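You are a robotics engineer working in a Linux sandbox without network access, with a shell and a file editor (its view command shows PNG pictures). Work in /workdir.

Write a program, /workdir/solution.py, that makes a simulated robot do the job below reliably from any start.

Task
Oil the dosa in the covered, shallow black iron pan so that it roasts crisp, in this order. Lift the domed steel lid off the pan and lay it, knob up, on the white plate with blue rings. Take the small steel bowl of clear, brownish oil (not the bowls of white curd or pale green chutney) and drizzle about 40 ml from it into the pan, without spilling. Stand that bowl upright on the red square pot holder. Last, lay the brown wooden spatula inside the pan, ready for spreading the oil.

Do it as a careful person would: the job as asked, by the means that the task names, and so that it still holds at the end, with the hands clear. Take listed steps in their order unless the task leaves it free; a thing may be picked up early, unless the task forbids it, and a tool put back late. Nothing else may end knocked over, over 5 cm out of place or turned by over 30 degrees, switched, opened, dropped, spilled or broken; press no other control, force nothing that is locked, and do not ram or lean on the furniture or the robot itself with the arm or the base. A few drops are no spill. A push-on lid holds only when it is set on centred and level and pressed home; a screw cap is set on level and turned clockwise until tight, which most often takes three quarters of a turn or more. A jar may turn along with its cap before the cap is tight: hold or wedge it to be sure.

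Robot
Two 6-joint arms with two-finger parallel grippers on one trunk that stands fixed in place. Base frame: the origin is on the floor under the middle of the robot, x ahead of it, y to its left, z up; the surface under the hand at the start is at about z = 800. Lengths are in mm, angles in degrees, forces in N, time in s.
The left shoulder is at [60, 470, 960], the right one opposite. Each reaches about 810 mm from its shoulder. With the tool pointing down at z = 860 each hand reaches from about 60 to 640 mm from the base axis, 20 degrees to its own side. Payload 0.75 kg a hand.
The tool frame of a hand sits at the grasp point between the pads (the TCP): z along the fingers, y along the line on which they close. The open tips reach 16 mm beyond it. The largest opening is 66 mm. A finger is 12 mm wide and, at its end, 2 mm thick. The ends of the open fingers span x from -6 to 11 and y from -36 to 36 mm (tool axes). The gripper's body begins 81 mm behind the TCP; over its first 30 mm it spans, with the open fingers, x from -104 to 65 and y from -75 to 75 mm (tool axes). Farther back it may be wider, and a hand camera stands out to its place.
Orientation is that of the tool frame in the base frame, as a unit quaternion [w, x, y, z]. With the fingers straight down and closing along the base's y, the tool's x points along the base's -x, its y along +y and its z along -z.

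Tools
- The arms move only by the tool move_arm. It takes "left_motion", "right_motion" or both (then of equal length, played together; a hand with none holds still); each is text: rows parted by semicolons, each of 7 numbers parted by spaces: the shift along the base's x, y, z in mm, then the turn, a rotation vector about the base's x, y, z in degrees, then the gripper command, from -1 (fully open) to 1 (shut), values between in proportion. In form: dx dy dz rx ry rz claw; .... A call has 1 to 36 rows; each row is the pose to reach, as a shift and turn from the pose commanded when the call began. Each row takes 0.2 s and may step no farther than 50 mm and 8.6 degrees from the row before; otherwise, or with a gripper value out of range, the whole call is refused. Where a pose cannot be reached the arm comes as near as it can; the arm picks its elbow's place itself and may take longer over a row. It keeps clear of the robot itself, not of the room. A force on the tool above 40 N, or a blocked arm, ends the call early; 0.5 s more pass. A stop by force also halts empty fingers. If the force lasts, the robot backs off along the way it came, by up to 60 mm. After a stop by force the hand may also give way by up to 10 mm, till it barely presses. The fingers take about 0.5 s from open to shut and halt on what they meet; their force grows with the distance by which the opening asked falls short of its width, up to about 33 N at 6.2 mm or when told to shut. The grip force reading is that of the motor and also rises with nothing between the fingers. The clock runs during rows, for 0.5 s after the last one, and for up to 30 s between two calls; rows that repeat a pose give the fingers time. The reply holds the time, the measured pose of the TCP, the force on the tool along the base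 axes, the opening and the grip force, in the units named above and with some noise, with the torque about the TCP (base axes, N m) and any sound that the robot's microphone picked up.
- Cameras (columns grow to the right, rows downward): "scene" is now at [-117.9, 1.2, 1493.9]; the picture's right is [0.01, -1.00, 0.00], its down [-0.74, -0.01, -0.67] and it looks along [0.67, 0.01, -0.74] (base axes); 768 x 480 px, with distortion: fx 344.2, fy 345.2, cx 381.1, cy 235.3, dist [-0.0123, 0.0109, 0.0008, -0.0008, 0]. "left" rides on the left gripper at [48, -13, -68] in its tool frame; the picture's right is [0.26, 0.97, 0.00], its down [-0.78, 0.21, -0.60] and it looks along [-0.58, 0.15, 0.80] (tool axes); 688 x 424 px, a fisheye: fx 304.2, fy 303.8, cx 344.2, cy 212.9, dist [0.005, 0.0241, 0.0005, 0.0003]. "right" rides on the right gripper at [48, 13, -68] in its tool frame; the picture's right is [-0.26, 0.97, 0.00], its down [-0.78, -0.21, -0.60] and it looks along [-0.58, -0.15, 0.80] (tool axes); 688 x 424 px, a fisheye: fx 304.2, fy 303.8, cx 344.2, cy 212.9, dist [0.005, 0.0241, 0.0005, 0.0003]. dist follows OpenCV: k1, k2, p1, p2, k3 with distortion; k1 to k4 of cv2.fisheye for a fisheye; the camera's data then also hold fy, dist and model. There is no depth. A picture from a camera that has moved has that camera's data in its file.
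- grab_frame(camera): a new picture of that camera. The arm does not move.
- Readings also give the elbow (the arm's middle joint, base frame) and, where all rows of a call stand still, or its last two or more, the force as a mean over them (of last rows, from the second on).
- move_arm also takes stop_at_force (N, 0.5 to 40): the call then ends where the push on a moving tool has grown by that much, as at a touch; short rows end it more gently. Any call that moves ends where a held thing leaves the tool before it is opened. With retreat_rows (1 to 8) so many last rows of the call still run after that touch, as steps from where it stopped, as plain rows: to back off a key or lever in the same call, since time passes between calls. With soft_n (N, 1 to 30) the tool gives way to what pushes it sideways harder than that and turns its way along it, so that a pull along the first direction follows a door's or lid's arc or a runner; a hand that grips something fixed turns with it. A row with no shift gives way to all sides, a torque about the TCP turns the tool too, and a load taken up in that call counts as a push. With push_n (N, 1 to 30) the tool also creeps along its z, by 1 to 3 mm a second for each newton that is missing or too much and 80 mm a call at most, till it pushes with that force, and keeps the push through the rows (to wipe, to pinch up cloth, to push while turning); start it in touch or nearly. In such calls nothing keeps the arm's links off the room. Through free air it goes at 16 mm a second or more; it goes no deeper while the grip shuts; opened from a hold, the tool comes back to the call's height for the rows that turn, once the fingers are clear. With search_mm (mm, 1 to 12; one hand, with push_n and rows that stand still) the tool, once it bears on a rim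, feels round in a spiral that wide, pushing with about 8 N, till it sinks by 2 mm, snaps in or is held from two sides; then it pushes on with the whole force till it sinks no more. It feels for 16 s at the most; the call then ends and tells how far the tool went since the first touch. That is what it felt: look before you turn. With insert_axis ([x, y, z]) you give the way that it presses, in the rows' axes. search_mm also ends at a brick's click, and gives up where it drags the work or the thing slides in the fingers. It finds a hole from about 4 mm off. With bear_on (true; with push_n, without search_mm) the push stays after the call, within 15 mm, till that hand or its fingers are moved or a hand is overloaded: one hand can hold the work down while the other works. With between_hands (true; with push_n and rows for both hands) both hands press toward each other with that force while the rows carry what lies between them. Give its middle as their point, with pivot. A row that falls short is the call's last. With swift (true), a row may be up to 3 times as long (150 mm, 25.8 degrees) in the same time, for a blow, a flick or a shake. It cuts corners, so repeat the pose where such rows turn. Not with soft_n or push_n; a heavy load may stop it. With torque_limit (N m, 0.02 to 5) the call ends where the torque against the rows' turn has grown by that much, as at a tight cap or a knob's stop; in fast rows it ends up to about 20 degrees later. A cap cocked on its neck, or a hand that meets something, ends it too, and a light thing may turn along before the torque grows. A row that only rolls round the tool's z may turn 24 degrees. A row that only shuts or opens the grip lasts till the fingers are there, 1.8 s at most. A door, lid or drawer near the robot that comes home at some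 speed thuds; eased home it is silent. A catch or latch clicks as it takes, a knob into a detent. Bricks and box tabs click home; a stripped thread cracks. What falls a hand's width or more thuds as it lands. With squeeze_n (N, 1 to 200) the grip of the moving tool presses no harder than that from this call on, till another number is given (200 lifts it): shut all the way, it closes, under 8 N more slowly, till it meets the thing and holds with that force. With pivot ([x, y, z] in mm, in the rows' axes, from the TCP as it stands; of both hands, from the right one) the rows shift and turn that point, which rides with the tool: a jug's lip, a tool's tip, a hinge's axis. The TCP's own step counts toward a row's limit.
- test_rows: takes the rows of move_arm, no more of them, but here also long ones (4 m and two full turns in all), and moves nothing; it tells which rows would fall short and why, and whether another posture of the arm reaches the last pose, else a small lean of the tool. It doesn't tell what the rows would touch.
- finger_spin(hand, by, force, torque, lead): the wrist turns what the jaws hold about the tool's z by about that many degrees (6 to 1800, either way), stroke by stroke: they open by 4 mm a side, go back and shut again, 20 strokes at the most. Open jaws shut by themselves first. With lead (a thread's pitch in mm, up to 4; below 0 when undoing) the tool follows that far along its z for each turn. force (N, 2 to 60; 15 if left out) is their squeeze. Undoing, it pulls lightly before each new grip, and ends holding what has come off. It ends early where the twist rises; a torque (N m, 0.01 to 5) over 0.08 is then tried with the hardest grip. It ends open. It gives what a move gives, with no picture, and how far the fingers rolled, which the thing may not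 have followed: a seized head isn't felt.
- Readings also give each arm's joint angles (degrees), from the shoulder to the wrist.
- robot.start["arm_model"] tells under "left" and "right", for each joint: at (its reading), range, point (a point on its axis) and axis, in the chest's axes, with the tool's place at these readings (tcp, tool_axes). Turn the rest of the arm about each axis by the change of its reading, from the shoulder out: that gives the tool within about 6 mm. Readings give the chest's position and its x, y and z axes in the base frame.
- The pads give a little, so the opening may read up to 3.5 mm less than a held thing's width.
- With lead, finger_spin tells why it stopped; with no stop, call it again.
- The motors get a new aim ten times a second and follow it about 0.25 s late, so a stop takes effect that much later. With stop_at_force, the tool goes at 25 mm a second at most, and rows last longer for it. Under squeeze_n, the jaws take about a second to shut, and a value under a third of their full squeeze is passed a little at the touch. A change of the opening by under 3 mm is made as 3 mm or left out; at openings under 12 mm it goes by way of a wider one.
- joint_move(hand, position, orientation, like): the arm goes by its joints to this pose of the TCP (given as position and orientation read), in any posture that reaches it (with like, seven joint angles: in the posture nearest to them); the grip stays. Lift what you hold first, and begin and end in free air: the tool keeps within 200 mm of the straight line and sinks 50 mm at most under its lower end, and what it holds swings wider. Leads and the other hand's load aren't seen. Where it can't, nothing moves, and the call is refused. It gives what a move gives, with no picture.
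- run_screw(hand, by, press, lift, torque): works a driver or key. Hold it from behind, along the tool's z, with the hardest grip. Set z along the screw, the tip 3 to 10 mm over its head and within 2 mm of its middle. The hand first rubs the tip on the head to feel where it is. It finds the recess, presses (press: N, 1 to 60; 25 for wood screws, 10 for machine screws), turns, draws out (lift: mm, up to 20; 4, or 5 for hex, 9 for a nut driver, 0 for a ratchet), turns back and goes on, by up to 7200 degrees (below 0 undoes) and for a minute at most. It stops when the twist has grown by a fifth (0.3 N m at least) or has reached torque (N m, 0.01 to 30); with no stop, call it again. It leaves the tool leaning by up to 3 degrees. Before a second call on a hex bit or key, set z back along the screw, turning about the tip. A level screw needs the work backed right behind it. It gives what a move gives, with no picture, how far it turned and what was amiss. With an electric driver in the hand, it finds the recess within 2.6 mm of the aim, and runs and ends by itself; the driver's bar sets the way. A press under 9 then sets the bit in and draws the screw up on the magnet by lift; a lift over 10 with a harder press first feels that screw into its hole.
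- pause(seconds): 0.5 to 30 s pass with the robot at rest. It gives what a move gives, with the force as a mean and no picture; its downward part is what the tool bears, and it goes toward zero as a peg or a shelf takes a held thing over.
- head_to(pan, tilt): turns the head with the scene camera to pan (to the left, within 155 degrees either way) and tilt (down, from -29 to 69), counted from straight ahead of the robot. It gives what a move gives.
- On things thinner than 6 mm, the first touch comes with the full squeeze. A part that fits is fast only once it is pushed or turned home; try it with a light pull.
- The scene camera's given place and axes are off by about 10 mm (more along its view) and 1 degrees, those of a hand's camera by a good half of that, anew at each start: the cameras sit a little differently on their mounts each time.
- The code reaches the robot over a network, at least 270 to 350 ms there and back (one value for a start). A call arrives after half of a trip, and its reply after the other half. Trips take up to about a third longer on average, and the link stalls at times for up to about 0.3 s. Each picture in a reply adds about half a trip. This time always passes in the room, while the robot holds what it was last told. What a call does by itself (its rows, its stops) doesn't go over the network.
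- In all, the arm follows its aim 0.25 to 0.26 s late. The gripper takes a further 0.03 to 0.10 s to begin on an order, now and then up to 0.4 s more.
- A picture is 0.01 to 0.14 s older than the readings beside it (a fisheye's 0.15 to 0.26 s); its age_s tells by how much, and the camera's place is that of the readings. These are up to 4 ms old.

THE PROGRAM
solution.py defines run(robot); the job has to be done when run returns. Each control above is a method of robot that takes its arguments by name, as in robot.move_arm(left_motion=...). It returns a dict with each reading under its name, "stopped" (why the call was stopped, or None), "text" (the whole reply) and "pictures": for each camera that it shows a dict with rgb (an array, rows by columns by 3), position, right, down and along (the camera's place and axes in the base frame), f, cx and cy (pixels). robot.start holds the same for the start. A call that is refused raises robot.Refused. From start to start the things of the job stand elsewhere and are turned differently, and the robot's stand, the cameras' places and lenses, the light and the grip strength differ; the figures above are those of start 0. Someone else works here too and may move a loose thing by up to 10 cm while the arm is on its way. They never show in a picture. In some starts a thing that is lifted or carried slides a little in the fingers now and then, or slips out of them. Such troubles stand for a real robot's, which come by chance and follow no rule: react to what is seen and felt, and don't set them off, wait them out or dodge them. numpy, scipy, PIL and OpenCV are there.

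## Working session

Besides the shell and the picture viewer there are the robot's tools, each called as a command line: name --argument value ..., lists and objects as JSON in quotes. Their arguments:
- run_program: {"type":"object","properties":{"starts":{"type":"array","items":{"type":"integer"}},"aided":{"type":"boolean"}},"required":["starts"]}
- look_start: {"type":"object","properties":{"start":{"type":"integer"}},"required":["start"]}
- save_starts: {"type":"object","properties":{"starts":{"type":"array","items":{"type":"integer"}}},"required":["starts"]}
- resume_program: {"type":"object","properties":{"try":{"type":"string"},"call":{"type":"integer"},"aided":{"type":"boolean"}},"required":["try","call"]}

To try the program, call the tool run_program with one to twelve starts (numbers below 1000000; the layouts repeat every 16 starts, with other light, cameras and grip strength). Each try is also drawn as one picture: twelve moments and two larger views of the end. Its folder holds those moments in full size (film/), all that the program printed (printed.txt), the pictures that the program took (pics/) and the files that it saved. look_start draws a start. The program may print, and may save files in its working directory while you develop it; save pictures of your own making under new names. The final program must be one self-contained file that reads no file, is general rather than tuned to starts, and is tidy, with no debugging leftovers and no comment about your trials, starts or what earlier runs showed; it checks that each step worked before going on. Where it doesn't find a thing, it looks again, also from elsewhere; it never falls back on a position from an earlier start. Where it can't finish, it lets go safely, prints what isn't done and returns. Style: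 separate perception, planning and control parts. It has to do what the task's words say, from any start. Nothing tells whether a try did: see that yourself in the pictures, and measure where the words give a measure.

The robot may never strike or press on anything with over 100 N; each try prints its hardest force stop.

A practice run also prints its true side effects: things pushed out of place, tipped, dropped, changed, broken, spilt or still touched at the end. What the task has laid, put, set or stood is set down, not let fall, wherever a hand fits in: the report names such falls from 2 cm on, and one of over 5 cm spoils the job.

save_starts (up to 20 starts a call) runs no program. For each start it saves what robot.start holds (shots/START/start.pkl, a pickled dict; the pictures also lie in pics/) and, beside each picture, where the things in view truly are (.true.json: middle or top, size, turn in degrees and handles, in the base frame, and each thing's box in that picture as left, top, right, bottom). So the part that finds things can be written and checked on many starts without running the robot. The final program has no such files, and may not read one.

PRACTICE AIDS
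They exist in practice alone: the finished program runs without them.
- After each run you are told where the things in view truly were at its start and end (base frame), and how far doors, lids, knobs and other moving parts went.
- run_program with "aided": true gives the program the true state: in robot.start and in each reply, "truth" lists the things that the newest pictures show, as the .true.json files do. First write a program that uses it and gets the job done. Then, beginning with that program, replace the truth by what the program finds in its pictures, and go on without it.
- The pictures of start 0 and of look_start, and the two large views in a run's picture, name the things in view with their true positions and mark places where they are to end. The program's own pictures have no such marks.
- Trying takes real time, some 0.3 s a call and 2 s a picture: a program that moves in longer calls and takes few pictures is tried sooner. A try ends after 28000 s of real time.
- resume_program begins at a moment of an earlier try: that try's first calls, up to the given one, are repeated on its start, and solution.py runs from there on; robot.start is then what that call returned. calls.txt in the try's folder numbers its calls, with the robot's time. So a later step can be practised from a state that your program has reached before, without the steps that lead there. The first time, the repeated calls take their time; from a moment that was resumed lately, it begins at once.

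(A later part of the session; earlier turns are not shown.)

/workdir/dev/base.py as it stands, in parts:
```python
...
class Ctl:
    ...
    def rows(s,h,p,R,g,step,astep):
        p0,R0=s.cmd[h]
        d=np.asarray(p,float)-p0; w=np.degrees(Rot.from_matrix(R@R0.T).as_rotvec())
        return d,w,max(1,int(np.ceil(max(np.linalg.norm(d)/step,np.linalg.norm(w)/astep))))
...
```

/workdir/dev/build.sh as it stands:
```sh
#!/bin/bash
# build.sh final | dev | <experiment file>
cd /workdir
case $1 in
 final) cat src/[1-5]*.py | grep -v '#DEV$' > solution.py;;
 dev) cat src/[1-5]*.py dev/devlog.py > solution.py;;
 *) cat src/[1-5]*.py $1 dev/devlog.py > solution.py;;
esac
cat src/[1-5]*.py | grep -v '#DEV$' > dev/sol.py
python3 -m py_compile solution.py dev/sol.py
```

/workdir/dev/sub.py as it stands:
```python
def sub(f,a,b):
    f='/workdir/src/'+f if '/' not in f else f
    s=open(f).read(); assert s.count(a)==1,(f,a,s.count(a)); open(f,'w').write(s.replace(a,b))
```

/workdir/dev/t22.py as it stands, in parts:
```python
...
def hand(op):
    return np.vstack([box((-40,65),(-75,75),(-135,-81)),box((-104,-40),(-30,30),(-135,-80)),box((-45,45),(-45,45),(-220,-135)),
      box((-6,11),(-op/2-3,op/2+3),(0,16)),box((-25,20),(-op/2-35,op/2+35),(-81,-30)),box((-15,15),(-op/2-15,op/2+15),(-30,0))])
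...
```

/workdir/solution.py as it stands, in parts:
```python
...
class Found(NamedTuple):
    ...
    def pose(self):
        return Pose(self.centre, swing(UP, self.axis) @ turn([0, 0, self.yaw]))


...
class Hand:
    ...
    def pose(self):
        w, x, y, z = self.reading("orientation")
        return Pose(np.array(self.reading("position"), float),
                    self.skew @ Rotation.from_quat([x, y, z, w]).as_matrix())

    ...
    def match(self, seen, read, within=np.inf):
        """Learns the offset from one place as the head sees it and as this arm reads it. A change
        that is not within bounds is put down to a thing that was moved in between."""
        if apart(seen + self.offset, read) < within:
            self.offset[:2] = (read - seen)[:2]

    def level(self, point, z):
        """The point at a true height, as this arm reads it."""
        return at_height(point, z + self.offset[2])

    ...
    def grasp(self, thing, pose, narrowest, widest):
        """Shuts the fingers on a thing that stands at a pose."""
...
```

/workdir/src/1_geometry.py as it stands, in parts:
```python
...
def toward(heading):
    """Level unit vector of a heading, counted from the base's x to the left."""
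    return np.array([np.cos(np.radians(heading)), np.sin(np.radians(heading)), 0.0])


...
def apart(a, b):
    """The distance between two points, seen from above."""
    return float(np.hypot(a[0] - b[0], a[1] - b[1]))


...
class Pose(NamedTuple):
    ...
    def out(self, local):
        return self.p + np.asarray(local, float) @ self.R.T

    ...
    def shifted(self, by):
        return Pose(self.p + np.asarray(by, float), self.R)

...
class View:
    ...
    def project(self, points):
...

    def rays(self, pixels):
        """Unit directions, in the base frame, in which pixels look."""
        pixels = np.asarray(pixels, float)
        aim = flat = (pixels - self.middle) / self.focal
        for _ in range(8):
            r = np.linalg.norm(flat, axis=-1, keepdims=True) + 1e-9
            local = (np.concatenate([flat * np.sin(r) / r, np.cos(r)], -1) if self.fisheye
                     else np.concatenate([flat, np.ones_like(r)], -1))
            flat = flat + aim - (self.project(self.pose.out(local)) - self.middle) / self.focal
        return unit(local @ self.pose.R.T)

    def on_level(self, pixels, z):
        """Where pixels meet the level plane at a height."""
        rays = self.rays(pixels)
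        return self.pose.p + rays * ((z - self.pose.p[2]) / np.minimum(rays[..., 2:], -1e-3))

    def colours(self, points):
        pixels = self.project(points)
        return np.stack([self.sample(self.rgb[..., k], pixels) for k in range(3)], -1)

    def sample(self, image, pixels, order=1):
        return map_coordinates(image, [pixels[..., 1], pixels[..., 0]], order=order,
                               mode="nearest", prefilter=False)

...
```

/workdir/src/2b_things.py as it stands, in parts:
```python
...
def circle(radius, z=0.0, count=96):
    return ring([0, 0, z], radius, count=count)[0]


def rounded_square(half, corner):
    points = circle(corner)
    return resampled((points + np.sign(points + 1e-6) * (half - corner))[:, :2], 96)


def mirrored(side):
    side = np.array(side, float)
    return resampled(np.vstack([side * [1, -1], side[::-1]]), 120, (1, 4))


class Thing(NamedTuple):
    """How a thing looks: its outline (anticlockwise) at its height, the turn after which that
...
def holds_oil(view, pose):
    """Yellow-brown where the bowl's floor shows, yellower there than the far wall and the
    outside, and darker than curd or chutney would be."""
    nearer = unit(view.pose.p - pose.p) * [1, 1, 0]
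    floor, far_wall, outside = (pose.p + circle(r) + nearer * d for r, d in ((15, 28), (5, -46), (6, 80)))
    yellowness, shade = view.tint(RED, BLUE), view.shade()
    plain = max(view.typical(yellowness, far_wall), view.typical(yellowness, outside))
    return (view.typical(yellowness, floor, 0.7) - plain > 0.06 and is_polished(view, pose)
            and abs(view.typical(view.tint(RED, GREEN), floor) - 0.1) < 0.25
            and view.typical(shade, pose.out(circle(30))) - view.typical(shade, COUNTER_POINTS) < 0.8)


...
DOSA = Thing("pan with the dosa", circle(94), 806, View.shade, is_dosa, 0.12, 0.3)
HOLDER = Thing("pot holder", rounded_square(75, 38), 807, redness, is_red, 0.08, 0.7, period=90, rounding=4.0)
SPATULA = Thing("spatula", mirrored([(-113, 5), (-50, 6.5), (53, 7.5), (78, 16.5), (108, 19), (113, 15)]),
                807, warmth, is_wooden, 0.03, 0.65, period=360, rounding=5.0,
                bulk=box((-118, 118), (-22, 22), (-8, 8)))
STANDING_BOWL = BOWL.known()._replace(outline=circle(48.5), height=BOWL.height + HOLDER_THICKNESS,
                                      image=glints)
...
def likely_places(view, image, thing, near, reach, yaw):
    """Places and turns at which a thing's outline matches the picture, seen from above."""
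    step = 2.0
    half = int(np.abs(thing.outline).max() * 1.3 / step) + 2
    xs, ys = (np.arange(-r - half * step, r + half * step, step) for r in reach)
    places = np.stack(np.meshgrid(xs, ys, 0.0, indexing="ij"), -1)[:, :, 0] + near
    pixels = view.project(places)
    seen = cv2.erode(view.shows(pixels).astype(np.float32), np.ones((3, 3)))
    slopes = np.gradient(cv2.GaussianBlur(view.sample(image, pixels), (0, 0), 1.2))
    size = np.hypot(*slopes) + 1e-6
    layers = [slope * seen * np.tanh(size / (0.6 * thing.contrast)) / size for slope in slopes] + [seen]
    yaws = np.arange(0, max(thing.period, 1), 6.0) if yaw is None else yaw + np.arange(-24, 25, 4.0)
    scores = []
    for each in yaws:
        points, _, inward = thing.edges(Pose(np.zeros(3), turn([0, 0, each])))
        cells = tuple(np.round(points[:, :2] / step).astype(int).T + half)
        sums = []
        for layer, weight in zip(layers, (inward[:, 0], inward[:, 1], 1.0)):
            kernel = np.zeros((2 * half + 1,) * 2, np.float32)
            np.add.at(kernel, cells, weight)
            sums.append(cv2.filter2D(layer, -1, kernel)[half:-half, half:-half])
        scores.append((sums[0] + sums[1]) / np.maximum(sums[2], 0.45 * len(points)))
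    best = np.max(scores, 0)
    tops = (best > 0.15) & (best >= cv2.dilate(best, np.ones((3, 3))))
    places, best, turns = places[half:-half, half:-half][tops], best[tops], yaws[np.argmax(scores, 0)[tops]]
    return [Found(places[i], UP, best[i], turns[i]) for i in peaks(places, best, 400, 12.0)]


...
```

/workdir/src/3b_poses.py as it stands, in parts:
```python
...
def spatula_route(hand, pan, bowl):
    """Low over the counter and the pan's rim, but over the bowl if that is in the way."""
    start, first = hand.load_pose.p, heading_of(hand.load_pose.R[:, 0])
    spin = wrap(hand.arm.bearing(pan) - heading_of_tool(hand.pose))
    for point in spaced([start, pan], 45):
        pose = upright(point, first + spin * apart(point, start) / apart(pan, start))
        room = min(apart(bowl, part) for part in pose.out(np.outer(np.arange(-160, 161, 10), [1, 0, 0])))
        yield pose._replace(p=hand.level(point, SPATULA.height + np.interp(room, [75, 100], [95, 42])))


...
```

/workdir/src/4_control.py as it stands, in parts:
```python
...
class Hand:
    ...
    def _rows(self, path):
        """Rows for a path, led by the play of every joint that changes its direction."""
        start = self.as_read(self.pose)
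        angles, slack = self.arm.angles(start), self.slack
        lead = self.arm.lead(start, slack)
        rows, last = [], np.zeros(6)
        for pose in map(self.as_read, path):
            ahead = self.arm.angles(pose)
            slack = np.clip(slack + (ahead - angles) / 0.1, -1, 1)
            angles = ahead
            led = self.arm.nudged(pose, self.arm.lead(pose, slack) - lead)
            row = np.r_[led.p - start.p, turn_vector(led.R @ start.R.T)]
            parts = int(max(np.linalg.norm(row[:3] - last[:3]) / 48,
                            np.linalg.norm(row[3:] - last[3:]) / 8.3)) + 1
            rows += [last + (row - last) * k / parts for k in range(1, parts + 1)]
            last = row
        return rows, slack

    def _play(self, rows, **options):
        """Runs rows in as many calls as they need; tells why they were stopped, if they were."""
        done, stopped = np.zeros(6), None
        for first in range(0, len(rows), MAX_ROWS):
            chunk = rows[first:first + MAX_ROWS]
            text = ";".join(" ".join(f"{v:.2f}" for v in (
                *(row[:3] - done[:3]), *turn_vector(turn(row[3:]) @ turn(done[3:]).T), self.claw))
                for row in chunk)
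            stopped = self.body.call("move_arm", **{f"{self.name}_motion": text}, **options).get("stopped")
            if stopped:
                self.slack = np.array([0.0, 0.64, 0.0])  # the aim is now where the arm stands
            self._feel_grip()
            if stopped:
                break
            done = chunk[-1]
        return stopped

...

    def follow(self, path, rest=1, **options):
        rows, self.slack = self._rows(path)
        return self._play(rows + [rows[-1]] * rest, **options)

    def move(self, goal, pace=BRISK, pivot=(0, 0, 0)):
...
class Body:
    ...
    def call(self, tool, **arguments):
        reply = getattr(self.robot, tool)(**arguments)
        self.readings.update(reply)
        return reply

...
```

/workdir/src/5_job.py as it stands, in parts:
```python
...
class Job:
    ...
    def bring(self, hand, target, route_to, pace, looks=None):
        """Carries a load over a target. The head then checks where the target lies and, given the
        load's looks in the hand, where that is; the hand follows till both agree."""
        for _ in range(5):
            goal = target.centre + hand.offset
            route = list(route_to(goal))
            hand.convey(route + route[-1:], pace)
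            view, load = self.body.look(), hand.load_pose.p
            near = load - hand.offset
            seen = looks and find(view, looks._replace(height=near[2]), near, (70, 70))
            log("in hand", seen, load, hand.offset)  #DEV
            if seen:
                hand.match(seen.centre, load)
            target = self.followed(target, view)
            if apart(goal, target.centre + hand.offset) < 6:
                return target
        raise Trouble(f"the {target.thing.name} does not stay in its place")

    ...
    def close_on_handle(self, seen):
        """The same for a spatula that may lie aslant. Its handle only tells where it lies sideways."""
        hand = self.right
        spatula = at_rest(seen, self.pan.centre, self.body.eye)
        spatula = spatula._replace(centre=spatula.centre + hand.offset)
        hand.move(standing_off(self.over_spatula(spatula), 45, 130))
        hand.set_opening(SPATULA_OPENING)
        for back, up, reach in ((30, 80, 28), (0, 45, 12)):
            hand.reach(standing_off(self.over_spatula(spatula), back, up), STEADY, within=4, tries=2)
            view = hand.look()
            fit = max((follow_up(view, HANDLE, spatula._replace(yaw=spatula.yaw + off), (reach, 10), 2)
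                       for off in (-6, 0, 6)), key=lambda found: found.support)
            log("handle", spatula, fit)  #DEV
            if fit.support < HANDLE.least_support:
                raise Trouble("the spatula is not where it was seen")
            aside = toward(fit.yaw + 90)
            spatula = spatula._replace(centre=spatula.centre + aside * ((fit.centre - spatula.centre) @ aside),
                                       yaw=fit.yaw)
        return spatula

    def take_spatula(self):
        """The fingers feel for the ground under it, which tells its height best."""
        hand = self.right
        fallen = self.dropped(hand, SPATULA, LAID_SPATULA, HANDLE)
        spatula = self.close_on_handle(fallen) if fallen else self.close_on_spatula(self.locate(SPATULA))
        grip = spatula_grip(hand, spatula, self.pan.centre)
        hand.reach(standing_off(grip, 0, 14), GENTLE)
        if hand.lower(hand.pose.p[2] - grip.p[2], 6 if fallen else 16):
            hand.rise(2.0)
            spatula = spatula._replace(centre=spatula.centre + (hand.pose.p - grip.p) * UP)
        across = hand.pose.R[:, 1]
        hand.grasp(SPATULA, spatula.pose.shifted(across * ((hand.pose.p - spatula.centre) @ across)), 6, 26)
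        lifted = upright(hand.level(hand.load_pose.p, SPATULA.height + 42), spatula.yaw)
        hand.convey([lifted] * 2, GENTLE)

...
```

```bash
cd /workdir; python3 - <<'E'
import sys; sys.path.insert(0,'dev')
from sub import sub
sub('1_geometry.py','''    def on_level(self, pixels, z):
        """Where pixels meet the level plane at a height."""
        rays = self.rays(pixels)
        return self.pose.p + rays * ((z - self.pose.p[2]) / np.minimum(rays[..., 2:], -1e-3))

    def colours(self, points):
        pixels = self.project(points)
        return np.stack([self.sample(self.rgb[..., k], pixels) for k in range(3)], -1)

''','')
s=open('src/1_geometry.py').read(); a=s.index('    def rays(self'); b=s.index('    def sample(self'); open('src/1_geometry.py','w').write(s[:a]+s[b:])
sub('5_job.py','hand.match(seen.centre, load)','hand.match(seen.centre, load, 50)')
sub('2b_things.py','''    floor, far_wall, outside = (pose.p + circle(r) + nearer * d for r, d in ((15, 28), (5, -46), (6, 80)))
''','''    floor, far_wall, outside = (pose.p + circle(radius) + nearer * distance
                                for radius, distance in ((15, 28), (5, -46), (6, 80)))
''')
sub('2b_things.py','''HOLDER = Thing("pot holder", rounded_square(75, 38), 807, redness, is_red, 0.08, 0.7, period=90, rounding=4.0)
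SPATULA = Thing("spatula", mirrored([(-113, 5), (-50, 6.5), (53, 7.5), (78, 16.5), (108, 19), (113, 15)]),
''','''HOLDER = Thing("pot holder", rounded_square(75, 38), 807, redness, is_red, 0.08, 0.7, period=90,
               rounding=4.0)
SPATULA = Thing("spatula",
                mirrored([(-113, 5), (-50, 6.5), (53, 7.5), (78, 16.5), (108, 19), (113, 15)]),
''')
sub('2b_things.py','''    places, best, turns = places[half:-half, half:-half][tops], best[tops], yaws[np.argmax(scores, 0)[tops]]
''','''    places, best = places[half:-half, half:-half][tops], best[tops]
    turns = yaws[np.argmax(scores, 0)[tops]]
''')
sub('3b_poses.py','''        room = min(apart(bowl, part) for part in pose.out(np.outer(np.arange(-160, 161, 10), [1, 0, 0])))
        yield pose._replace(p=hand.level(point, SPATULA.height + np.interp(room, [75, 100], [95, 42])))
''','''        room = min(apart(bowl, pose.out([along, 0, 0])) for along in range(-160, 161, 10))
        rise = np.interp(room, [75, 100], [95, 42])
        yield pose._replace(p=hand.level(point, SPATULA.height + rise))
''')
sub('5_job.py','''            aside = toward(fit.yaw + 90)
            spatula = spatula._replace(centre=spatula.centre + aside * ((fit.centre - spatula.centre) @ aside),
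                                       yaw=fit.yaw)
''','''            aside = toward(fit.yaw + 90)
            shift = aside * ((fit.centre - spatula.centre) @ aside)
            spatula = spatula._replace(centre=spatula.centre + shift, yaw=fit.yaw)
''')
sub('5_job.py','''        hand.grasp(SPATULA, spatula.pose.shifted(across * ((hand.pose.p - spatula.centre) @ across)), 6, 26)
''','''        centred = spatula.pose.shifted(across * ((hand.pose.p - spatula.centre) @ across))
        hand.grasp(SPATULA, centred, 6, 26)
''')
E
dev/build.sh final; grep -n "rays\b" solution.py; awk 'length>105{print NR": "length}' solution.py; python3 -c "import solution" && cp solution.py dev/final_a.py; md5sum solution.py; rm -rf __pycache__
```

```text
1142: 107
3422f99b37f52286671fcaeb0ba18ea9  solution.py
```

```bash
cd /workdir; sed -n 1142p solution.py; python3 - <<'E'
import sys; sys.path.insert(0,'dev')
from sub import sub
sub('4_control.py','''        """Rows for a path, led by''','''        """Rows for a path, led by''')
E
awk 'length>105' src/*.py | grep -v DEV
```

```text
            stopped = self.body.call("move_arm", **{f"{self.name}_motion": text}, **options).get("stopped")
            stopped = self.body.call("move_arm", **{f"{self.name}_motion": text}, **options).get("stopped")
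```

```bash
cd /workdir; python3 - <<'E'
import sys; sys.path.insert(0,'dev')
from sub import sub
sub('4_control.py','''            stopped = self.body.call("move_arm", **{f"{self.name}_motion": text}, **options).get("stopped")
''','''            stopped = self.body.call("move_arm", **{f"{self.name}_motion": text}).get("stopped")
''')
sub('4_control.py','def _play(self, rows, **options):','def _play(self, rows):')
sub('4_control.py','''    def follow(self, path, rest=1, **options):
        rows, self.slack = self._rows(path)
        return self._play(rows + [rows[-1]] * rest, **options)
''','''    def follow(self, path):
        rows, self.slack = self._rows(path)
        return self._play(rows + rows[-1:])
''')
E
grep -n "follow(\|_play(" src/*.py; dev/build.sh final; python3 -B -c "import solution" && cp solution.py dev/final_a.py; md5sum solution.py
```

```text
src/4_control.py:119:    def _play(self, rows):
src/4_control.py:148:    def follow(self, path):
src/4_control.py:150:        return self._play(rows + rows[-1:])
src/4_control.py:157:            if not self.follow(straight_path(start, goal, pace, pivot)):
src/4_control.py:209:        self._play([np.r_[0, 0, max(0.8 * sum(lags[-3:]), step), 0, 0, 0]] * 2)
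src/4_control.py:221:        self._play([np.zeros(6)] * 3)
85b77a6995551ad93dd903d4cf4d3bb5  solution.py
```

run_program --starts '[2000,2001,2002,2003,2004,2005,2006,2007,2008,2009]'

```text
start 2000: the program ran to its end; ended at 577 s after 280 calls; force stops 4, the hardest at 40 N; side effects: none; picture: runs/032_start2000/film.png
truly, at the start (base frame, mm): steel pan lid middle [450.0, 50.0, 852.0], turned -90.0 degrees; dinner plate middle [430.0, 370.0, 812.0], turned -90.0 degrees; steel oil bowl middle [738.0, -116.0, 831.0], turned -90.0 degrees; iron dosa pan middle [450.0, 50.0, 813.0], turned -90.0 degrees; pot holder middle [478.0, -285.0, 806.0], turned 89.0 degrees; wooden spatula middle [303.0, -297.0, 807.0], turned -121.0 degrees; oil spoon middle [615.0, -150.0, 807.0], turned 82.0 degrees; lid middle [771.0, -213.0, 940.0], turned -72.0 degrees; right burner knob middle [638.0, 75.0, 881.0], turned to 0.0 degrees (shut 0.0, open 170.0); oil jar middle [771.0, -213.0, 874.0], turned -72.0 degrees
truly, at the end (base frame, mm): steel pan lid middle [435.0, 373.0, 851.0], turned -90.0 degrees; dinner plate middle [426.0, 371.0, 812.0], turned -92.0 degrees; steel oil bowl middle [495.0, -294.0, 841.0], turned -88.0 degrees; iron dosa pan middle [450.0, 50.0, 813.0], turned -90.0 degrees; pot holder middle [478.0, -284.0, 806.0], turned 88.0 degrees; wooden spatula middle [454.0, 52.0, 823.0], turned -126.0 degrees; iron turner middle [310.0, 541.0, 804.0], turned -90.0 degrees; dish cloth middle [353.0, -653.0, 801.0], its own corners [[274.0, -568.0, 801.0], [269.0, -727.0, 801.0], [428.0, -735.0, 801.0], [433.0, -575.0, 801.0]], 100% lying open; left burner knob middle [638.0, 533.0, 881.0], turned to 0.0 degrees (shut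 0.0, open 170.0); middle burner knob middle [638.0, 307.0, 881.0], turned to 0.0 degrees (shut 0.0, open 170.0)
truly, parts that move: right burner knob turns from 0 (shut) to 170 (open) degrees: 0 at the start, 0 to 0 on the way, 0 at the end; left burner knob turns from 0 (shut) to 170 (open) degrees: 0 at the start, 0 to 0 on the way, 0 at the end; middle burner knob turns from 0 (shut) to 170 (open) degrees: 0 at the start, 0 to 0 on the way, 0 at the end; left pot cupboard door turns from 0 (shut) to 108 (open) degrees: 0 at the start, 0 to 0 on the way, 0 at the end; top right drawers drawer slides from 0 (shut) to 475 (open) mm: 0 at the start, 0 to 0 on the way, 0 at the end; spice rack drawer slides from 0 (shut) to 70 (open) mm: 0 at the start, 0 to 0 on the way, 0 at the end; right pot cupboard door turns from 0 (shut) to 108 (open) degrees: 0 at the start, 0 to 0 on the way, 0 at the end
Trouble: the oil bowl is slipping.
Done, with about 39 ml of oil in the pan.

start 2001: the program ran to its end; ended at 430 s after 208 calls; force stops 0; side effects: none; picture: runs/032_start2001/film.png
truly, at the start (base frame, mm): steel pan lid middle [400.0, -50.0, 852.0], turned -90.0 degrees; dinner plate middle [380.0, 270.0, 812.0], turned -90.0 degrees; steel oil bowl middle [688.0, -216.0, 831.0], turned -90.0 degrees; iron dosa pan middle [400.0, -50.0, 813.0], turned -90.0 degrees; pot holder middle [411.0, -423.0, 806.0], turned -96.0 degrees; wooden spatula middle [234.0, -386.0, 807.0], turned 90.0 degrees; oil spoon middle [565.0, -250.0, 807.0], turned 82.0 degrees; lid middle [722.0, -313.0, 940.0], turned -72.0 degrees; right burner knob middle [588.0, -24.0, 881.0], turned to 0.0 degrees (shut 0.0, open 170.0); oil jar middle [722.0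, -313.0, 874.0], turned -72.0 degrees; black pepper jar middle [780.0, -445.0, 1045.0], turned 180.0 degrees; lid middle [765.0, -445.0, 957.0], turned 180.0 degrees; middle burner knob middle [588.0, 207.0, 881.0], turned to 0.0 degrees (shut 0.0, open 170.0); turmeric jar middle [765.0, -445.0, 923.0], turned 180.0 degrees; spice rack middle [778.0, -443.0, 951.0], turned -90.0 degrees; lid middle [786.0, -362.0, 913.0], turned -90.0 degrees
truly, at the end (base frame, mm): steel pan lid middle [381.0, 271.0, 851.0], turned -93.0 degrees; dinner plate middle [380.0, 270.0, 812.0], turned -90.0 degrees; steel oil bowl middle [403.0, -416.0, 841.0], turned -91.0 degrees; iron dosa pan middle [400.0, -50.0, 813.0], turned -90.0 degrees; pot holder middle [413.0, -424.0, 806.0], turned -96.0 degrees; wooden spatula middle [403.0, -50.0, 822.0], turned 52.0 degrees; iron turner middle [260.0, 441.0, 804.0], turned -90.0 degrees; left burner knob middle [588.0, 433.0, 881.0], turned to 0.0 degrees (shut 0.0, open 170.0); lid middle [690.0, -445.0, 1079.0], turned 180.0 degrees; paprika jar middle [690.0, -445.0, 1045.0], turned 180.0 degrees; lid middle [685.0, -445.0, 957.0], turned 180.0 degrees; cinnamon jar middle [685.0, -445.0, 923.0], turned 180.0 degrees; dish cloth middle [303.0, -753.0, 801.0], its own corners [[224.0, -668.0, 801.0], [219.0, -827.0, 801.0], [378.0, -834.0, 801.0], [383.0, -675.0, 801.0]], 100% lying open
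truly, parts that move: right burner knob turns from 0 (shut) to 170 (open) degrees: 0 at the start, 0 to 0 on the way, 0 at the end; middle burner knob turns from 0 (shut) to 170 (open) degrees: 0 at the start, 0 to 0 on the way, 0 at the end; left burner knob turns from 0 (shut) to 170 (open) degrees: 0 at the start, 0 to 0 on the way, 0 at the end; top right drawers drawer slides from 0 (shut) to 475 (open) mm: 0 at the start, 0 to 0 on the way, 0 at the end
Done, with about 39 ml of oil in the pan.

start 2002: the program ran to its end; ended at 435 s after 214 calls; force stops 2, the hardest at 40 N; side effects: none; picture: runs/032_start2002/film.png
truly, at the start (base frame, mm): steel pan lid middle [450.0, 0.0, 852.0], turned -90.0 degrees; dinner plate middle [495.0, 400.0, 812.0], turned -93.0 degrees; steel oil bowl middle [738.0, -166.0, 831.0], turned -90.0 degrees; iron dosa pan middle [450.0, 0.0, 813.0], turned -90.0 degrees; pot holder middle [471.0, -303.0, 806.0], turned 54.0 degrees; wooden spatula middle [298.0, -419.0, 807.0], turned -72.0 degrees; right burner knob middle [638.0, 25.0, 881.0], turned to 0.0 degrees (shut 0.0, open 170.0); middle burner knob middle [638.0, 257.0, 881.0], turned to 0.0 degrees (shut 0.0, open 170.0); oil spoon middle [615.0, -200.0, 807.0], turned 82.0 degrees
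truly, at the end (base frame, mm): steel pan lid middle [495.0, 401.0, 851.0], turned -90.0 degrees; dinner plate middle [495.0, 400.0, 812.0], turned -93.0 degrees; steel oil bowl middle [486.0, -310.0, 841.0], turned -90.0 degrees; iron dosa pan middle [450.0, 0.0, 813.0], turned -90.0 degrees; pot holder middle [472.0, -302.0, 806.0], turned 54.0 degrees; wooden spatula middle [448.0, 2.0, 823.0], turned -131.0 degrees; iron turner middle [310.0, 491.0, 804.0], turned -90.0 degrees; left burner knob middle [638.0, 483.0, 881.0], turned to 0.0 degrees (shut 0.0, open 170.0); dish cloth middle [353.0, -703.0, 801.0], its own corners [[274.0, -618.0, 801.0], [269.0, -777.0, 801.0], [428.0, -785.0, 801.0], [433.0, -625.0, 801.0]], 100% lying open
truly, parts that move: right burner knob turns from 0 (shut) to 170 (open) degrees: 0 at the start, 0 to 0 on the way, 0 at the end; middle burner knob turns from 0 (shut) to 170 (open) degrees: 0 at the start, 0 to 0 on the way, 0 at the end; left burner knob turns from 0 (shut) to 170 (open) degrees: 0 at the start, 0 to 0 on the way, 0 at the end; left pot cupboard door turns from 0 (shut) to 108 (open) degrees: 0 at the start, 0 to 0 on the way, 0 at the end; spice rack drawer slides from 0 (shut) to 70 (open) mm: 0 at the start, 0 to 0 on the way, 0 at the end; top right drawers drawer slides from 0 (shut) to 475 (open) mm: 0 at the start, 0 to 0 on the way, 0 at the end; kitchen scale tare button slides from 0 (shut) to 2 (open) mm: -0 at the start, -0 to -0 on the way, -0 at the end; second right drawers drawer slides from 0 (shut) to 475 (open) mm: 0 at the start, 0 to 0 on the way, 0 at the end
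Done, with about 41 ml of oil in the pan.

start 2003: the program ran to its end; ended at 430 s after 202 calls; force stops 0; side effects: none; picture: runs/032_start2003/film.png
truly, at the start (base frame, mm): steel pan lid middle [400.0, 0.0, 852.0], turned -90.0 degrees; dinner plate middle [380.0, 320.0, 812.0], turned -90.0 degrees; steel oil bowl middle [688.0, -166.0, 831.0], turned -90.0 degrees; iron dosa pan middle [400.0, 0.0, 813.0], turned -90.0 degrees; pot holder middle [429.0, -301.0, 806.0], turned -88.0 degrees; wooden spatula middle [266.0, -354.0, 807.0], turned -74.0 degrees; right burner knob middle [588.0, 25.0, 881.0], turned to 0.0 degrees (shut 0.0, open 170.0); middle burner knob middle [588.0, 257.0, 881.0], turned to 0.0 degrees (shut 0.0, open 170.0); oil spoon middle [565.0, -200.0, 807.0], turned 82.0 degrees; low pan support middle [778.0, 26.0, 925.0], turned -45.0 degrees; burner head middle [778.0, 26.0, 913.0], turned -90.0 degrees; drip tray middle [778.0, 26.0, 905.0], turned -70.0 degrees
truly, at the end (base frame, mm): steel pan lid middle [381.0, 316.0, 851.0], turned -90.0 degrees; dinner plate middle [380.0, 320.0, 812.0], turned -90.0 degrees; steel oil bowl middle [415.0, -297.0, 841.0], turned -79.0 degrees; iron dosa pan middle [400.0, 0.0, 813.0], turned -90.0 degrees; pot holder middle [430.0, -301.0, 806.0], turned -88.0 degrees; wooden spatula middle [410.0, 1.0, 823.0], turned -129.0 degrees; iron turner middle [260.0, 491.0, 804.0], turned -90.0 degrees; left burner knob middle [588.0, 483.0, 881.0], turned to 0.0 degrees (shut 0.0, open 170.0); lid middle [690.0, -395.0, 1079.0], turned 180.0 degrees; paprika jar middle [690.0, -395.0, 1045.0], turned 180.0 degrees; dish cloth middle [303.0, -703.0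, 801.0], its own corners [[224.0, -618.0, 801.0], [219.0, -777.0, 801.0], [378.0, -785.0, 801.0], [383.0, -625.0, 801.0]], 100% lying open; lid middle [685.0, -395.0, 957.0], turned 180.0 degrees; middle burner knob middle [588.0, 257.0, 881.0], turned to 0.0 degrees (shut 0.0, open 170.0); cinnamon jar middle [685.0, -395.0, 923.0], turned 180.0 degrees
truly, parts that move: right burner knob turns from 0 (shut) to 170 (open) degrees: 0 at the start, 0 to 0 on the way, 0 at the end; middle burner knob turns from 0 (shut) to 170 (open) degrees: 0 at the start, 0 to 0 on the way, 0 at the end; left burner knob turns from 0 (shut) to 170 (open) degrees: 0 at the start, 0 to 0 on the way, 0 at the end; top right drawers drawer slides from 0 (shut) to 475 (open) mm: 0 at the start, 0 to 0 on the way, 0 at the end; second right drawers drawer slides from 0 (shut) to 475 (open) mm: 0 at the start, 0 to 0 on the way, 0 at the end
Trouble: the spatula is not where it was seen.
Done, with about 38 ml of oil in the pan.

start 2004: the program ran to its end; ended at 405 s after 196 calls; force stops 0; side effects: none; picture: runs/032_start2004/film.png
truly, at the start (base frame, mm): steel pan lid middle [400.0, 0.0, 852.0], turned -90.0 degrees; dinner plate middle [380.0, 320.0, 812.0], turned -90.0 degrees; steel oil bowl middle [688.0, -166.0, 831.0], turned -90.0 degrees; iron dosa pan middle [400.0, 0.0, 813.0], turned -90.0 degrees; pot holder middle [423.0, -318.0, 806.0], turned -139.0 degrees; wooden spatula middle [260.0, -321.0, 807.0], turned 93.0 degrees; right burner knob middle [588.0, 26.0, 881.0], turned to 0.0 degrees (shut 0.0, open 170.0); middle burner knob middle [588.0, 257.0, 881.0], turned to 0.0 degrees (shut 0.0, open 170.0); oil spoon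 middle [565.0, -200.0, 807.0], turned 82.0 degrees; iron turner middle [260.0, 491.0, 804.0], turned -90.0 degrees
truly, at the end (base frame, mm): steel pan lid middle [383.0, 321.0, 851.0], turned -90.0 degrees; dinner plate middle [380.0, 320.0, 812.0], turned -90.0 degrees; steel oil bowl middle [416.0, -307.0, 841.0], turned -89.0 degrees; iron dosa pan middle [400.0, 0.0, 813.0], turned -90.0 degrees; pot holder middle [425.0, -317.0, 806.0], turned -138.0 degrees; wooden spatula middle [401.0, 4.0, 823.0], turned 57.0 degrees; iron turner middle [260.0, 491.0, 804.0], turned -90.0 degrees; left burner knob middle [588.0, 483.0, 881.0], turned to 0.0 degrees (shut 0.0, open 170.0); lid middle [690.0, -395.0, 1079.0], turned 180.0 degrees; paprika jar middle [690.0, -395.0, 1045.0], turned 180.0 degrees; dish cloth middle [303.0, -703.0, 801.0], its own corners [[224.0, -618.0, 801.0], [219.0, -777.0, 801.0], [378.0, -784.0, 801.0], [383.0, -625.0, 801.0]], 100% lying open; lid middle [685.0, -395.0, 957.0], turned 180.0 degrees; middle burner knob middle [588.0, 257.0, 881.0], turned to 0.0 degrees (shut 0.0, open 170.0); cinnamon jar middle [685.0, -395.0, 923.0], turned 180.0 degrees
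truly, parts that move: right burner knob turns from 0 (shut) to 170 (open) degrees: 0 at the start, 0 to 0 on the way, 0 at the end; middle burner knob turns from 0 (shut) to 170 (open) degrees: 0 at the start, 0 to 0 on the way, 0 at the end; left burner knob turns from 0 (shut) to 170 (open) degrees: 0 at the start, 0 to 0 on the way, 0 at the end; top right drawers drawer slides from 0 (shut) to 475 (open) mm: 0 at the start, 0 to 0 on the way, 0 at the end
Done, with about 42 ml of oil in the pan.

start 2005: the program ran to its end; ended at 443 s after 206 calls; force stops 0; side effects: none; picture: runs/032_start2005/film.png
truly, at the start (base frame, mm): steel pan lid middle [400.0, 0.0, 852.0], turned -90.0 degrees; dinner plate middle [380.0, 320.0, 812.0], turned -90.0 degrees; steel oil bowl middle [688.0, -166.0, 831.0], turned -90.0 degrees; iron dosa pan middle [400.0, 0.0, 813.0], turned -90.0 degrees; pot holder middle [419.0, -305.0, 806.0], turned 54.0 degrees; wooden spatula middle [280.0, -329.0, 807.0], turned -90.0 degrees; oil spoon middle [565.0, -200.0, 807.0], turned 82.0 degrees; lid middle [722.0, -263.0, 940.0], turned -72.0 degrees; right burner knob middle [588.0, 26.0, 881.0], turned to 0.0 degrees (shut 0.0, open 170.0); oil jar middle [722.0, -263.0, 874.0], turned -72.0 degrees; black pepper jar middle [780.0, -395.0, 1045.0], turned 180.0 degrees; lid middle [765.0, -395.0, 957.0], turned 180.0 degrees; middle burner knob middle [588.0, 257.0, 881.0], turned to 0.0 degrees (shut 0.0, open 170.0); turmeric jar middle [765.0, -395.0, 923.0], turned 180.0 degrees; spice rack middle [778.0, -393.0, 951.0], turned -90.0 degrees; lid middle [786.0, -312.0, 913.0], turned -90.0 degrees
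truly, at the end (base frame, mm): steel pan lid middle [384.0, 329.0, 851.0], turned -90.0 degrees; dinner plate middle [380.0, 320.0, 812.0], turned -90.0 degrees; steel oil bowl middle [426.0, -309.0, 841.0], turned -80.0 degrees; iron dosa pan middle [400.0, 0.0, 813.0], turned -90.0 degrees; pot holder middle [422.0, -305.0, 806.0], turned 54.0 degrees; wooden spatula middle [398.0, 0.0, 823.0], turned -124.0 degrees; iron turner middle [260.0, 491.0, 804.0], turned -90.0 degrees; left burner knob middle [588.0, 483.0, 881.0], turned to 0.0 degrees (shut 0.0, open 170.0); lid middle [690.0, -395.0, 1079.0], turned 180.0 degrees; paprika jar middle [690.0, -395.0, 1045.0], turned 180.0 degrees; dish cloth middle [303.0, -703.0, 801.0], its own corners [[224.0, -618.0, 801.0], [219.0, -777.0, 801.0], [378.0, -784.0, 801.0], [383.0, -625.0, 801.0]], 100% lying open; lid middle [685.0, -395.0, 957.0], turned 180.0 degrees; middle burner knob middle [588.0, 257.0, 881.0], turned to 0.0 degrees (shut 0.0, open 170.0); cinnamon jar middle [685.0, -395.0, 923.0], turned 180.0 degrees
truly, parts that move: right burner knob turns from 0 (shut) to 170 (open) degrees: 0 at the start, 0 to 0 on the way, 0 at the end; middle burner knob turns from 0 (shut) to 170 (open) degrees: 0 at the start, 0 to 0 on the way, 0 at the end; left burner knob turns from 0 (shut) to 170 (open) degrees: 0 at the start, 0 to 0 on the way, 0 at the end; top right drawers drawer slides from 0 (shut) to 475 (open) mm: 0 at the start, 0 to 0 on the way, 0 at the end; second right drawers drawer slides from 0 (shut) to 475 (open) mm: 0 at the start, 0 to 0 on the way, 0 at the end
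Done, with about 41 ml of oil in the pan.

start 2006: the program ran to its end; ended at 441 s after 204 calls; force stops 0; side effects: none; picture: runs/032_start2006/film.png
truly, at the start (base frame, mm): steel pan lid middle [400.0, 0.0, 852.0], turned -90.0 degrees; dinner plate middle [380.0, 320.0, 812.0], turned -90.0 degrees; steel oil bowl middle [688.0, -166.0, 831.0], turned -90.0 degrees; iron dosa pan middle [400.0, 0.0, 813.0], turned -90.0 degrees; pot holder middle [439.0, -277.0, 806.0], turned -87.0 degrees; wooden spatula middle [287.0, -403.0, 807.0], turned 79.0 degrees; right burner knob middle [588.0, 26.0, 881.0], turned to 0.0 degrees (shut 0.0, open 170.0); oil spoon middle [565.0, -200.0, 807.0], turned 82.0 degrees; middle burner knob middle [588.0, 257.0, 881.0], turned to 0.0 degrees (shut 0.0, open 170.0); lid middle [722.0, -263.0, 940.0], turned -72.0 degrees; lid middle [685.0, -395.0, 957.0], turned 180.0 degrees; cinnamon jar middle [685.0, -395.0, 923.0], turned 180.0 degrees; oil jar middle [722.0, -263.0, 874.0], turned -72.0 degrees; lid middle [765.0, -395.0, 957.0], turned 180.0 degrees; lid middle [786.0, -312.0, 913.0], turned -90.0 degrees; low pan support middle [778.0, 27.0, 925.0], turned -45.0 degrees
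truly, at the end (base frame, mm): steel pan lid middle [381.0, 318.0, 851.0], turned -87.0 degrees; dinner plate middle [380.0, 320.0, 812.0], turned -90.0 degrees; steel oil bowl middle [428.0, -276.0, 841.0], turned -85.0 degrees; iron dosa pan middle [400.0, 0.0, 813.0], turned -90.0 degrees; pot holder middle [440.0, -277.0, 806.0], turned -87.0 degrees; wooden spatula middle [403.0, 2.0, 822.0], turned 53.0 degrees; iron turner middle [260.0, 491.0, 804.0], turned -90.0 degrees; left burner knob middle [588.0, 483.0, 881.0], turned to 0.0 degrees (shut 0.0, open 170.0); lid middle [690.0, -395.0, 1079.0], turned 180.0 degrees; paprika jar middle [690.0, -395.0, 1045.0], turned 180.0 degrees; dish cloth middle [303.0, -703.0, 801.0], its own corners [[224.0, -618.0, 801.0], [219.0, -777.0, 801.0], [378.0, -784.0, 801.0], [383.0, -625.0, 801.0]], 100% lying open; lid middle [685.0, -395.0, 957.0], turned 180.0 degrees; middle burner knob middle [588.0, 257.0, 881.0], turned to 0.0 degrees (shut 0.0, open 170.0); cinnamon jar middle [685.0, -395.0, 923.0], turned 180.0 degrees
truly, parts that move: right burner knob turns from 0 (shut) to 170 (open) degrees: 0 at the start, 0 to 0 on the way, 0 at the end; middle burner knob turns from 0 (shut) to 170 (open) degrees: 0 at the start, 0 to 0 on the way, 0 at the end; left burner knob turns from 0 (shut) to 170 (open) degrees: 0 at the start, 0 to 0 on the way, 0 at the end; top right drawers drawer slides from 0 (shut) to 475 (open) mm: 0 at the start, 0 to 0 on the way, 0 at the end; second right drawers drawer slides from 0 (shut) to 475 (open) mm: 0 at the start, 0 to 0 on the way, 0 at the end
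Trouble: the spatula is not where it was seen.
Done, with about 39 ml of oil in the pan.

start 2007: the program ran to its end; ended at 450 s after 209 calls; force stops 0; side effects: none; picture: runs/032_start2007/film.png
truly, at the start (base frame, mm): steel pan lid middle [400.0, 0.0, 852.0], turned -90.0 degrees; dinner plate middle [380.0, 320.0, 812.0], turned -90.0 degrees; steel oil bowl middle [688.0, -166.0, 831.0], turned -90.0 degrees; iron dosa pan middle [400.0, 0.0, 813.0], turned -90.0 degrees; pot holder middle [449.0, -381.0, 806.0], turned 6.0 degrees; wooden spatula middle [271.0, -416.0, 807.0], turned 103.0 degrees; right burner knob middle [588.0, 25.0, 881.0], turned to 0.0 degrees (shut 0.0, open 170.0); middle burner knob middle [588.0, 257.0, 881.0], turned to 0.0 degrees (shut 0.0, open 170.0); oil spoon middle [565.0, -200.0, 807.0], turned 82.0 degrees
truly, at the end (base frame, mm): steel pan lid middle [375.0, 314.0, 851.0], turned -91.0 degrees; dinner plate middle [380.0, 320.0, 812.0], turned -90.0 degrees; steel oil bowl middle [453.0, -393.0, 841.0], turned -101.0 degrees; iron dosa pan middle [400.0, 0.0, 813.0], turned -90.0 degrees; pot holder middle [449.0, -381.0, 806.0], turned 6.0 degrees; wooden spatula middle [402.0, 1.0, 823.0], turned 51.0 degrees; iron turner middle [260.0, 491.0, 804.0], turned -90.0 degrees; left burner knob middle [588.0, 483.0, 881.0], turned to 0.0 degrees (shut 0.0, open 170.0); lid middle [690.0, -395.0, 1079.0], turned 180.0 degrees; paprika jar middle [690.0, -395.0, 1045.0], turned 180.0 degrees; dish cloth middle [303.0, -703.0, 801.0], its own corners [[224.0, -618.0, 801.0], [219.0, -777.0, 801.0], [378.0, -785.0, 801.0], [383.0, -625.0, 801.0]], 100% lying open; lid middle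 [685.0, -395.0, 957.0], turned 180.0 degrees; middle burner knob middle [588.0, 257.0, 881.0], turned to 0.0 degrees (shut 0.0, open 170.0); cinnamon jar middle [685.0, -395.0, 923.0], turned 180.0 degrees
truly, parts that move: right burner knob turns from 0 (shut) to 170 (open) degrees: 0 at the start, 0 to 0 on the way, 0 at the end; middle burner knob turns from 0 (shut) to 170 (open) degrees: 0 at the start, 0 to 0 on the way, 0 at the end; left burner knob turns from 0 (shut) to 170 (open) degrees: 0 at the start, 0 to 0 on the way, 0 at the end; top right drawers drawer slides from 0 (shut) to 475 (open) mm: 0 at the start, 0 to 0 on the way, 0 at the end; second right drawers drawer slides from 0 (shut) to 475 (open) mm: 0 at the start, 0 to 0 on the way, 0 at the end
Done, with about 43 ml of oil in the pan.

start 2008: the program ran to its end; ended at 461 s after 207 calls; force stops 0; side effects: none; picture: runs/032_start2008/film.png
truly, at the start (base frame, mm): steel pan lid middle [400.0, 0.0, 852.0], turned -90.0 degrees; dinner plate middle [380.0, 320.0, 812.0], turned -90.0 degrees; steel oil bowl middle [688.0, -166.0, 831.0], turned -90.0 degrees; iron dosa pan middle [400.0, 0.0, 813.0], turned -90.0 degrees; pot holder middle [444.0, -374.0, 806.0], turned 85.0 degrees; wooden spatula middle [272.0, -348.0, 807.0], turned 64.0 degrees; right burner knob middle [588.0, 26.0, 881.0], turned to 0.0 degrees (shut 0.0, open 170.0); middle burner knob middle [588.0, 257.0, 881.0], turned to 0.0 degrees (shut 0.0, open 170.0); oil spoon middle [565.0, -200.0, 807.0], turned 82.0 degrees; lid middle [722.0, -263.0, 940.0], turned -72.0 degrees; low pan support middle [778.0, 27.0, 925.0], turned -45.0 degrees
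truly, at the end (base frame, mm): steel pan lid middle [386.0, 311.0, 851.0], turned -92.0 degrees; dinner plate middle [381.0, 321.0, 812.0], turned -89.0 degrees; steel oil bowl middle [456.0, -360.0, 842.0], turned -76.0 degrees; iron dosa pan middle [400.0, 0.0, 813.0], turned -90.0 degrees; pot holder middle [446.0, -373.0, 806.0], turned 85.0 degrees; wooden spatula middle [400.0, 2.0, 822.0], turned 52.0 degrees; iron turner middle [260.0, 491.0, 804.0], turned -90.0 degrees; left burner knob middle [588.0, 483.0, 881.0], turned to 0.0 degrees (shut 0.0, open 170.0); lid middle [690.0, -395.0, 1079.0], turned 180.0 degrees; paprika jar middle [690.0, -395.0, 1045.0], turned 180.0 degrees; dish cloth middle [303.0, -703.0, 801.0], its own corners [[224.0, -618.0, 801.0], [219.0, -777.0, 801.0], [378.0, -784.0, 801.0], [383.0, -625.0, 801.0]], 100% lying open; lid middle [685.0, -395.0, 957.0], turned 180.0 degrees; middle burner knob middle [588.0, 257.0, 881.0], turned to 0.0 degrees (shut 0.0, open 170.0); cinnamon jar middle [685.0, -395.0, 923.0], turned 180.0 degrees
truly, parts that move: right burner knob turns from 0 (shut) to 170 (open) degrees: 0 at the start, 0 to 0 on the way, 0 at the end; middle burner knob turns from 0 (shut) to 170 (open) degrees: 0 at the start, 0 to 0 on the way, 0 at the end; left burner knob turns from 0 (shut) to 170 (open) degrees: 0 at the start, 0 to 0 on the way, 0 at the end; top right drawers drawer slides from 0 (shut) to 475 (open) mm: 0 at the start, 0 to 0 on the way, 0 at the end; right pot cupboard door turns from 0 (shut) to 108 (open) degrees: 0 at the start, 0 to 0 on the way, 0 at the end; second right drawers drawer slides from 0 (shut) to 475 (open) mm: 0 at the start, 0 to 0 on the way, 0 at the end
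Done, with about 40 ml of oil in the pan.

start 2009: the program ran to its end; ended at 447 s after 212 calls; force stops 0; side effects: none; picture: runs/032_start2009/film.png
truly, at the start (base frame, mm): steel pan lid middle [400.0, 0.0, 852.0], turned -90.0 degrees; dinner plate middle [380.0, 320.0, 812.0], turned -90.0 degrees; steel oil bowl middle [688.0, -166.0, 831.0], turned -90.0 degrees; iron dosa pan middle [400.0, 0.0, 813.0], turned -90.0 degrees; pot holder middle [413.0, -335.0, 806.0], turned -101.0 degrees; wooden spatula middle [280.0, -329.0, 807.0], turned -90.0 degrees; right burner knob middle [588.0, 25.0, 881.0], turned to 0.0 degrees (shut 0.0, open 170.0); oil spoon middle [565.0, -200.0, 807.0], turned 82.0 degrees; middle burner knob middle [588.0, 257.0, 881.0], turned to 0.0 degrees (shut 0.0, open 170.0); lid middle [721.0, -263.0, 940.0], turned -72.0 degrees; oil jar middle [721.0, -263.0, 874.0], turned -72.0 degrees; lid middle [786.0, -313.0, 913.0], turned -90.0 degrees; lid middle [765.0, -395.0, 957.0], turned 180.0 degrees; low pan support middle [778.0, 26.0, 925.0], turned -45.0 degrees
truly, at the end (base frame, mm): steel pan lid middle [390.0, 323.0, 851.0], turned -89.0 degrees; dinner plate middle [378.0, 323.0, 812.0], turned -90.0 degrees; steel oil bowl middle [400.0, -330.0, 841.0], turned -78.0 degrees; iron dosa pan middle [400.0, 0.0, 813.0], turned -90.0 degrees; pot holder middle [416.0, -335.0, 806.0], turned -101.0 degrees; wooden spatula middle [401.0, -1.0, 822.0], turned -128.0 degrees; iron turner middle [260.0, 491.0, 804.0], turned -90.0 degrees; left burner knob middle [588.0, 483.0, 881.0], turned to 0.0 degrees (shut 0.0, open 170.0); lid middle [690.0, -395.0, 1079.0], turned 180.0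 degrees; paprika jar middle [690.0, -395.0, 1045.0], turned 180.0 degrees; lid middle [685.0, -395.0, 957.0], turned 180.0 degrees; dish cloth middle [303.0, -703.0, 801.0], its own corners [[224.0, -618.0, 801.0], [219.0, -777.0, 801.0], [378.0, -785.0, 801.0], [383.0, -625.0, 801.0]], 100% lying open; middle burner knob middle [588.0, 257.0, 881.0], turned to 0.0 degrees (shut 0.0, open 170.0); cinnamon jar middle [685.0, -395.0, 923.0], turned 180.0 degrees
truly, parts that move: right burner knob turns from 0 (shut) to 170 (open) degrees: 0 at the start, 0 to 0 on the way, 0 at the end; middle burner knob turns from 0 (shut) to 170 (open) degrees: 0 at the start, 0 to 0 on the way, 0 at the end; left burner knob turns from 0 (shut) to 170 (open) degrees: 0 at the start, 0 to 0 on the way, 0 at the end; top right drawers drawer slides from 0 (shut) to 475 (open) mm: 0 at the start, 0 to 0 on the way, 0 at the end; second right drawers drawer slides from 0 (shut) to 475 (open) mm: 0 at the start, 0 to 0 on the way, 0 at the end
Trouble: the spatula is not where it was seen.
Done, with about 47 ml of oil in the pan.
```

```bash
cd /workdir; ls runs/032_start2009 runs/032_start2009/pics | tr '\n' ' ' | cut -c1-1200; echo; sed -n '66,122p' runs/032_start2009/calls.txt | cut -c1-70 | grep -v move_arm
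```

```text
runs/032_start2009: calls.txt film film.png pics printed.txt solution.py  runs/032_start2009/pics: 000_left.json 000_left.png 000_right.json 000_right.png 000_scene.json 000_scene.png 004_left.json 004_left.png 009_right.json 009_right.png 013_scene.json 013_scene.png 014_scene.json 014_scene.png 015_scene.json 015_scene.png 018_left.json 018_left.png 020_left.json 020_left.png 021_scene.json 021_scene.png 039_scene.json 039_scene.png 052_scene.json 052_scene.png 053_scene.json 053_scene.png 054_scene.json 054_scene.png 055_scene.json 055_scene.png 057_right.json 057_right.png 061_right.json 061_right.png 064_right.json 064_right.png 096_scene.json 096_scene.png 100_left.json 100_left.png 106_left.json 106_left.png 112_left.json 112_left.png 113_scene.json 113_scene.png 122_left.json 122_left.png 128_left.json 128_left.png 129_scene.json 129_scene.png 138_left.json 138_left.png 144_left.json 144_left.png 147_scene.json 147_scene.png 166_scene.json 166_scene.png 183_scene.json 183_scene.png 184_scene.json 184_scene.png 185_scene.json 185_scene.png 187_right.json 187_right.png 190_right.json 190_right.png 193_right.json 193_right.png 196_scene.json 196_scene.png 197_scene.json 197_sc

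77 145.7 s grab_frame
80 154.6 s grab_frame
84 168.0 s pause
85 168.3 s grab_frame
89 182.3 s pause
90 182.6 s grab_frame
91 188.9 s grab_frame
95 203.0 s pause
98 210.3 s pause
99 210.7 s grab_frame
103 223.7 s pause
104 224.1 s grab_frame
105 229.8 s grab_frame
109 244.2 s pause
112 251.7 s pause
113 252.1 s grab_frame
117 265.2 s pause
118 265.5 s grab_frame
120 276.1 s grab_frame
```

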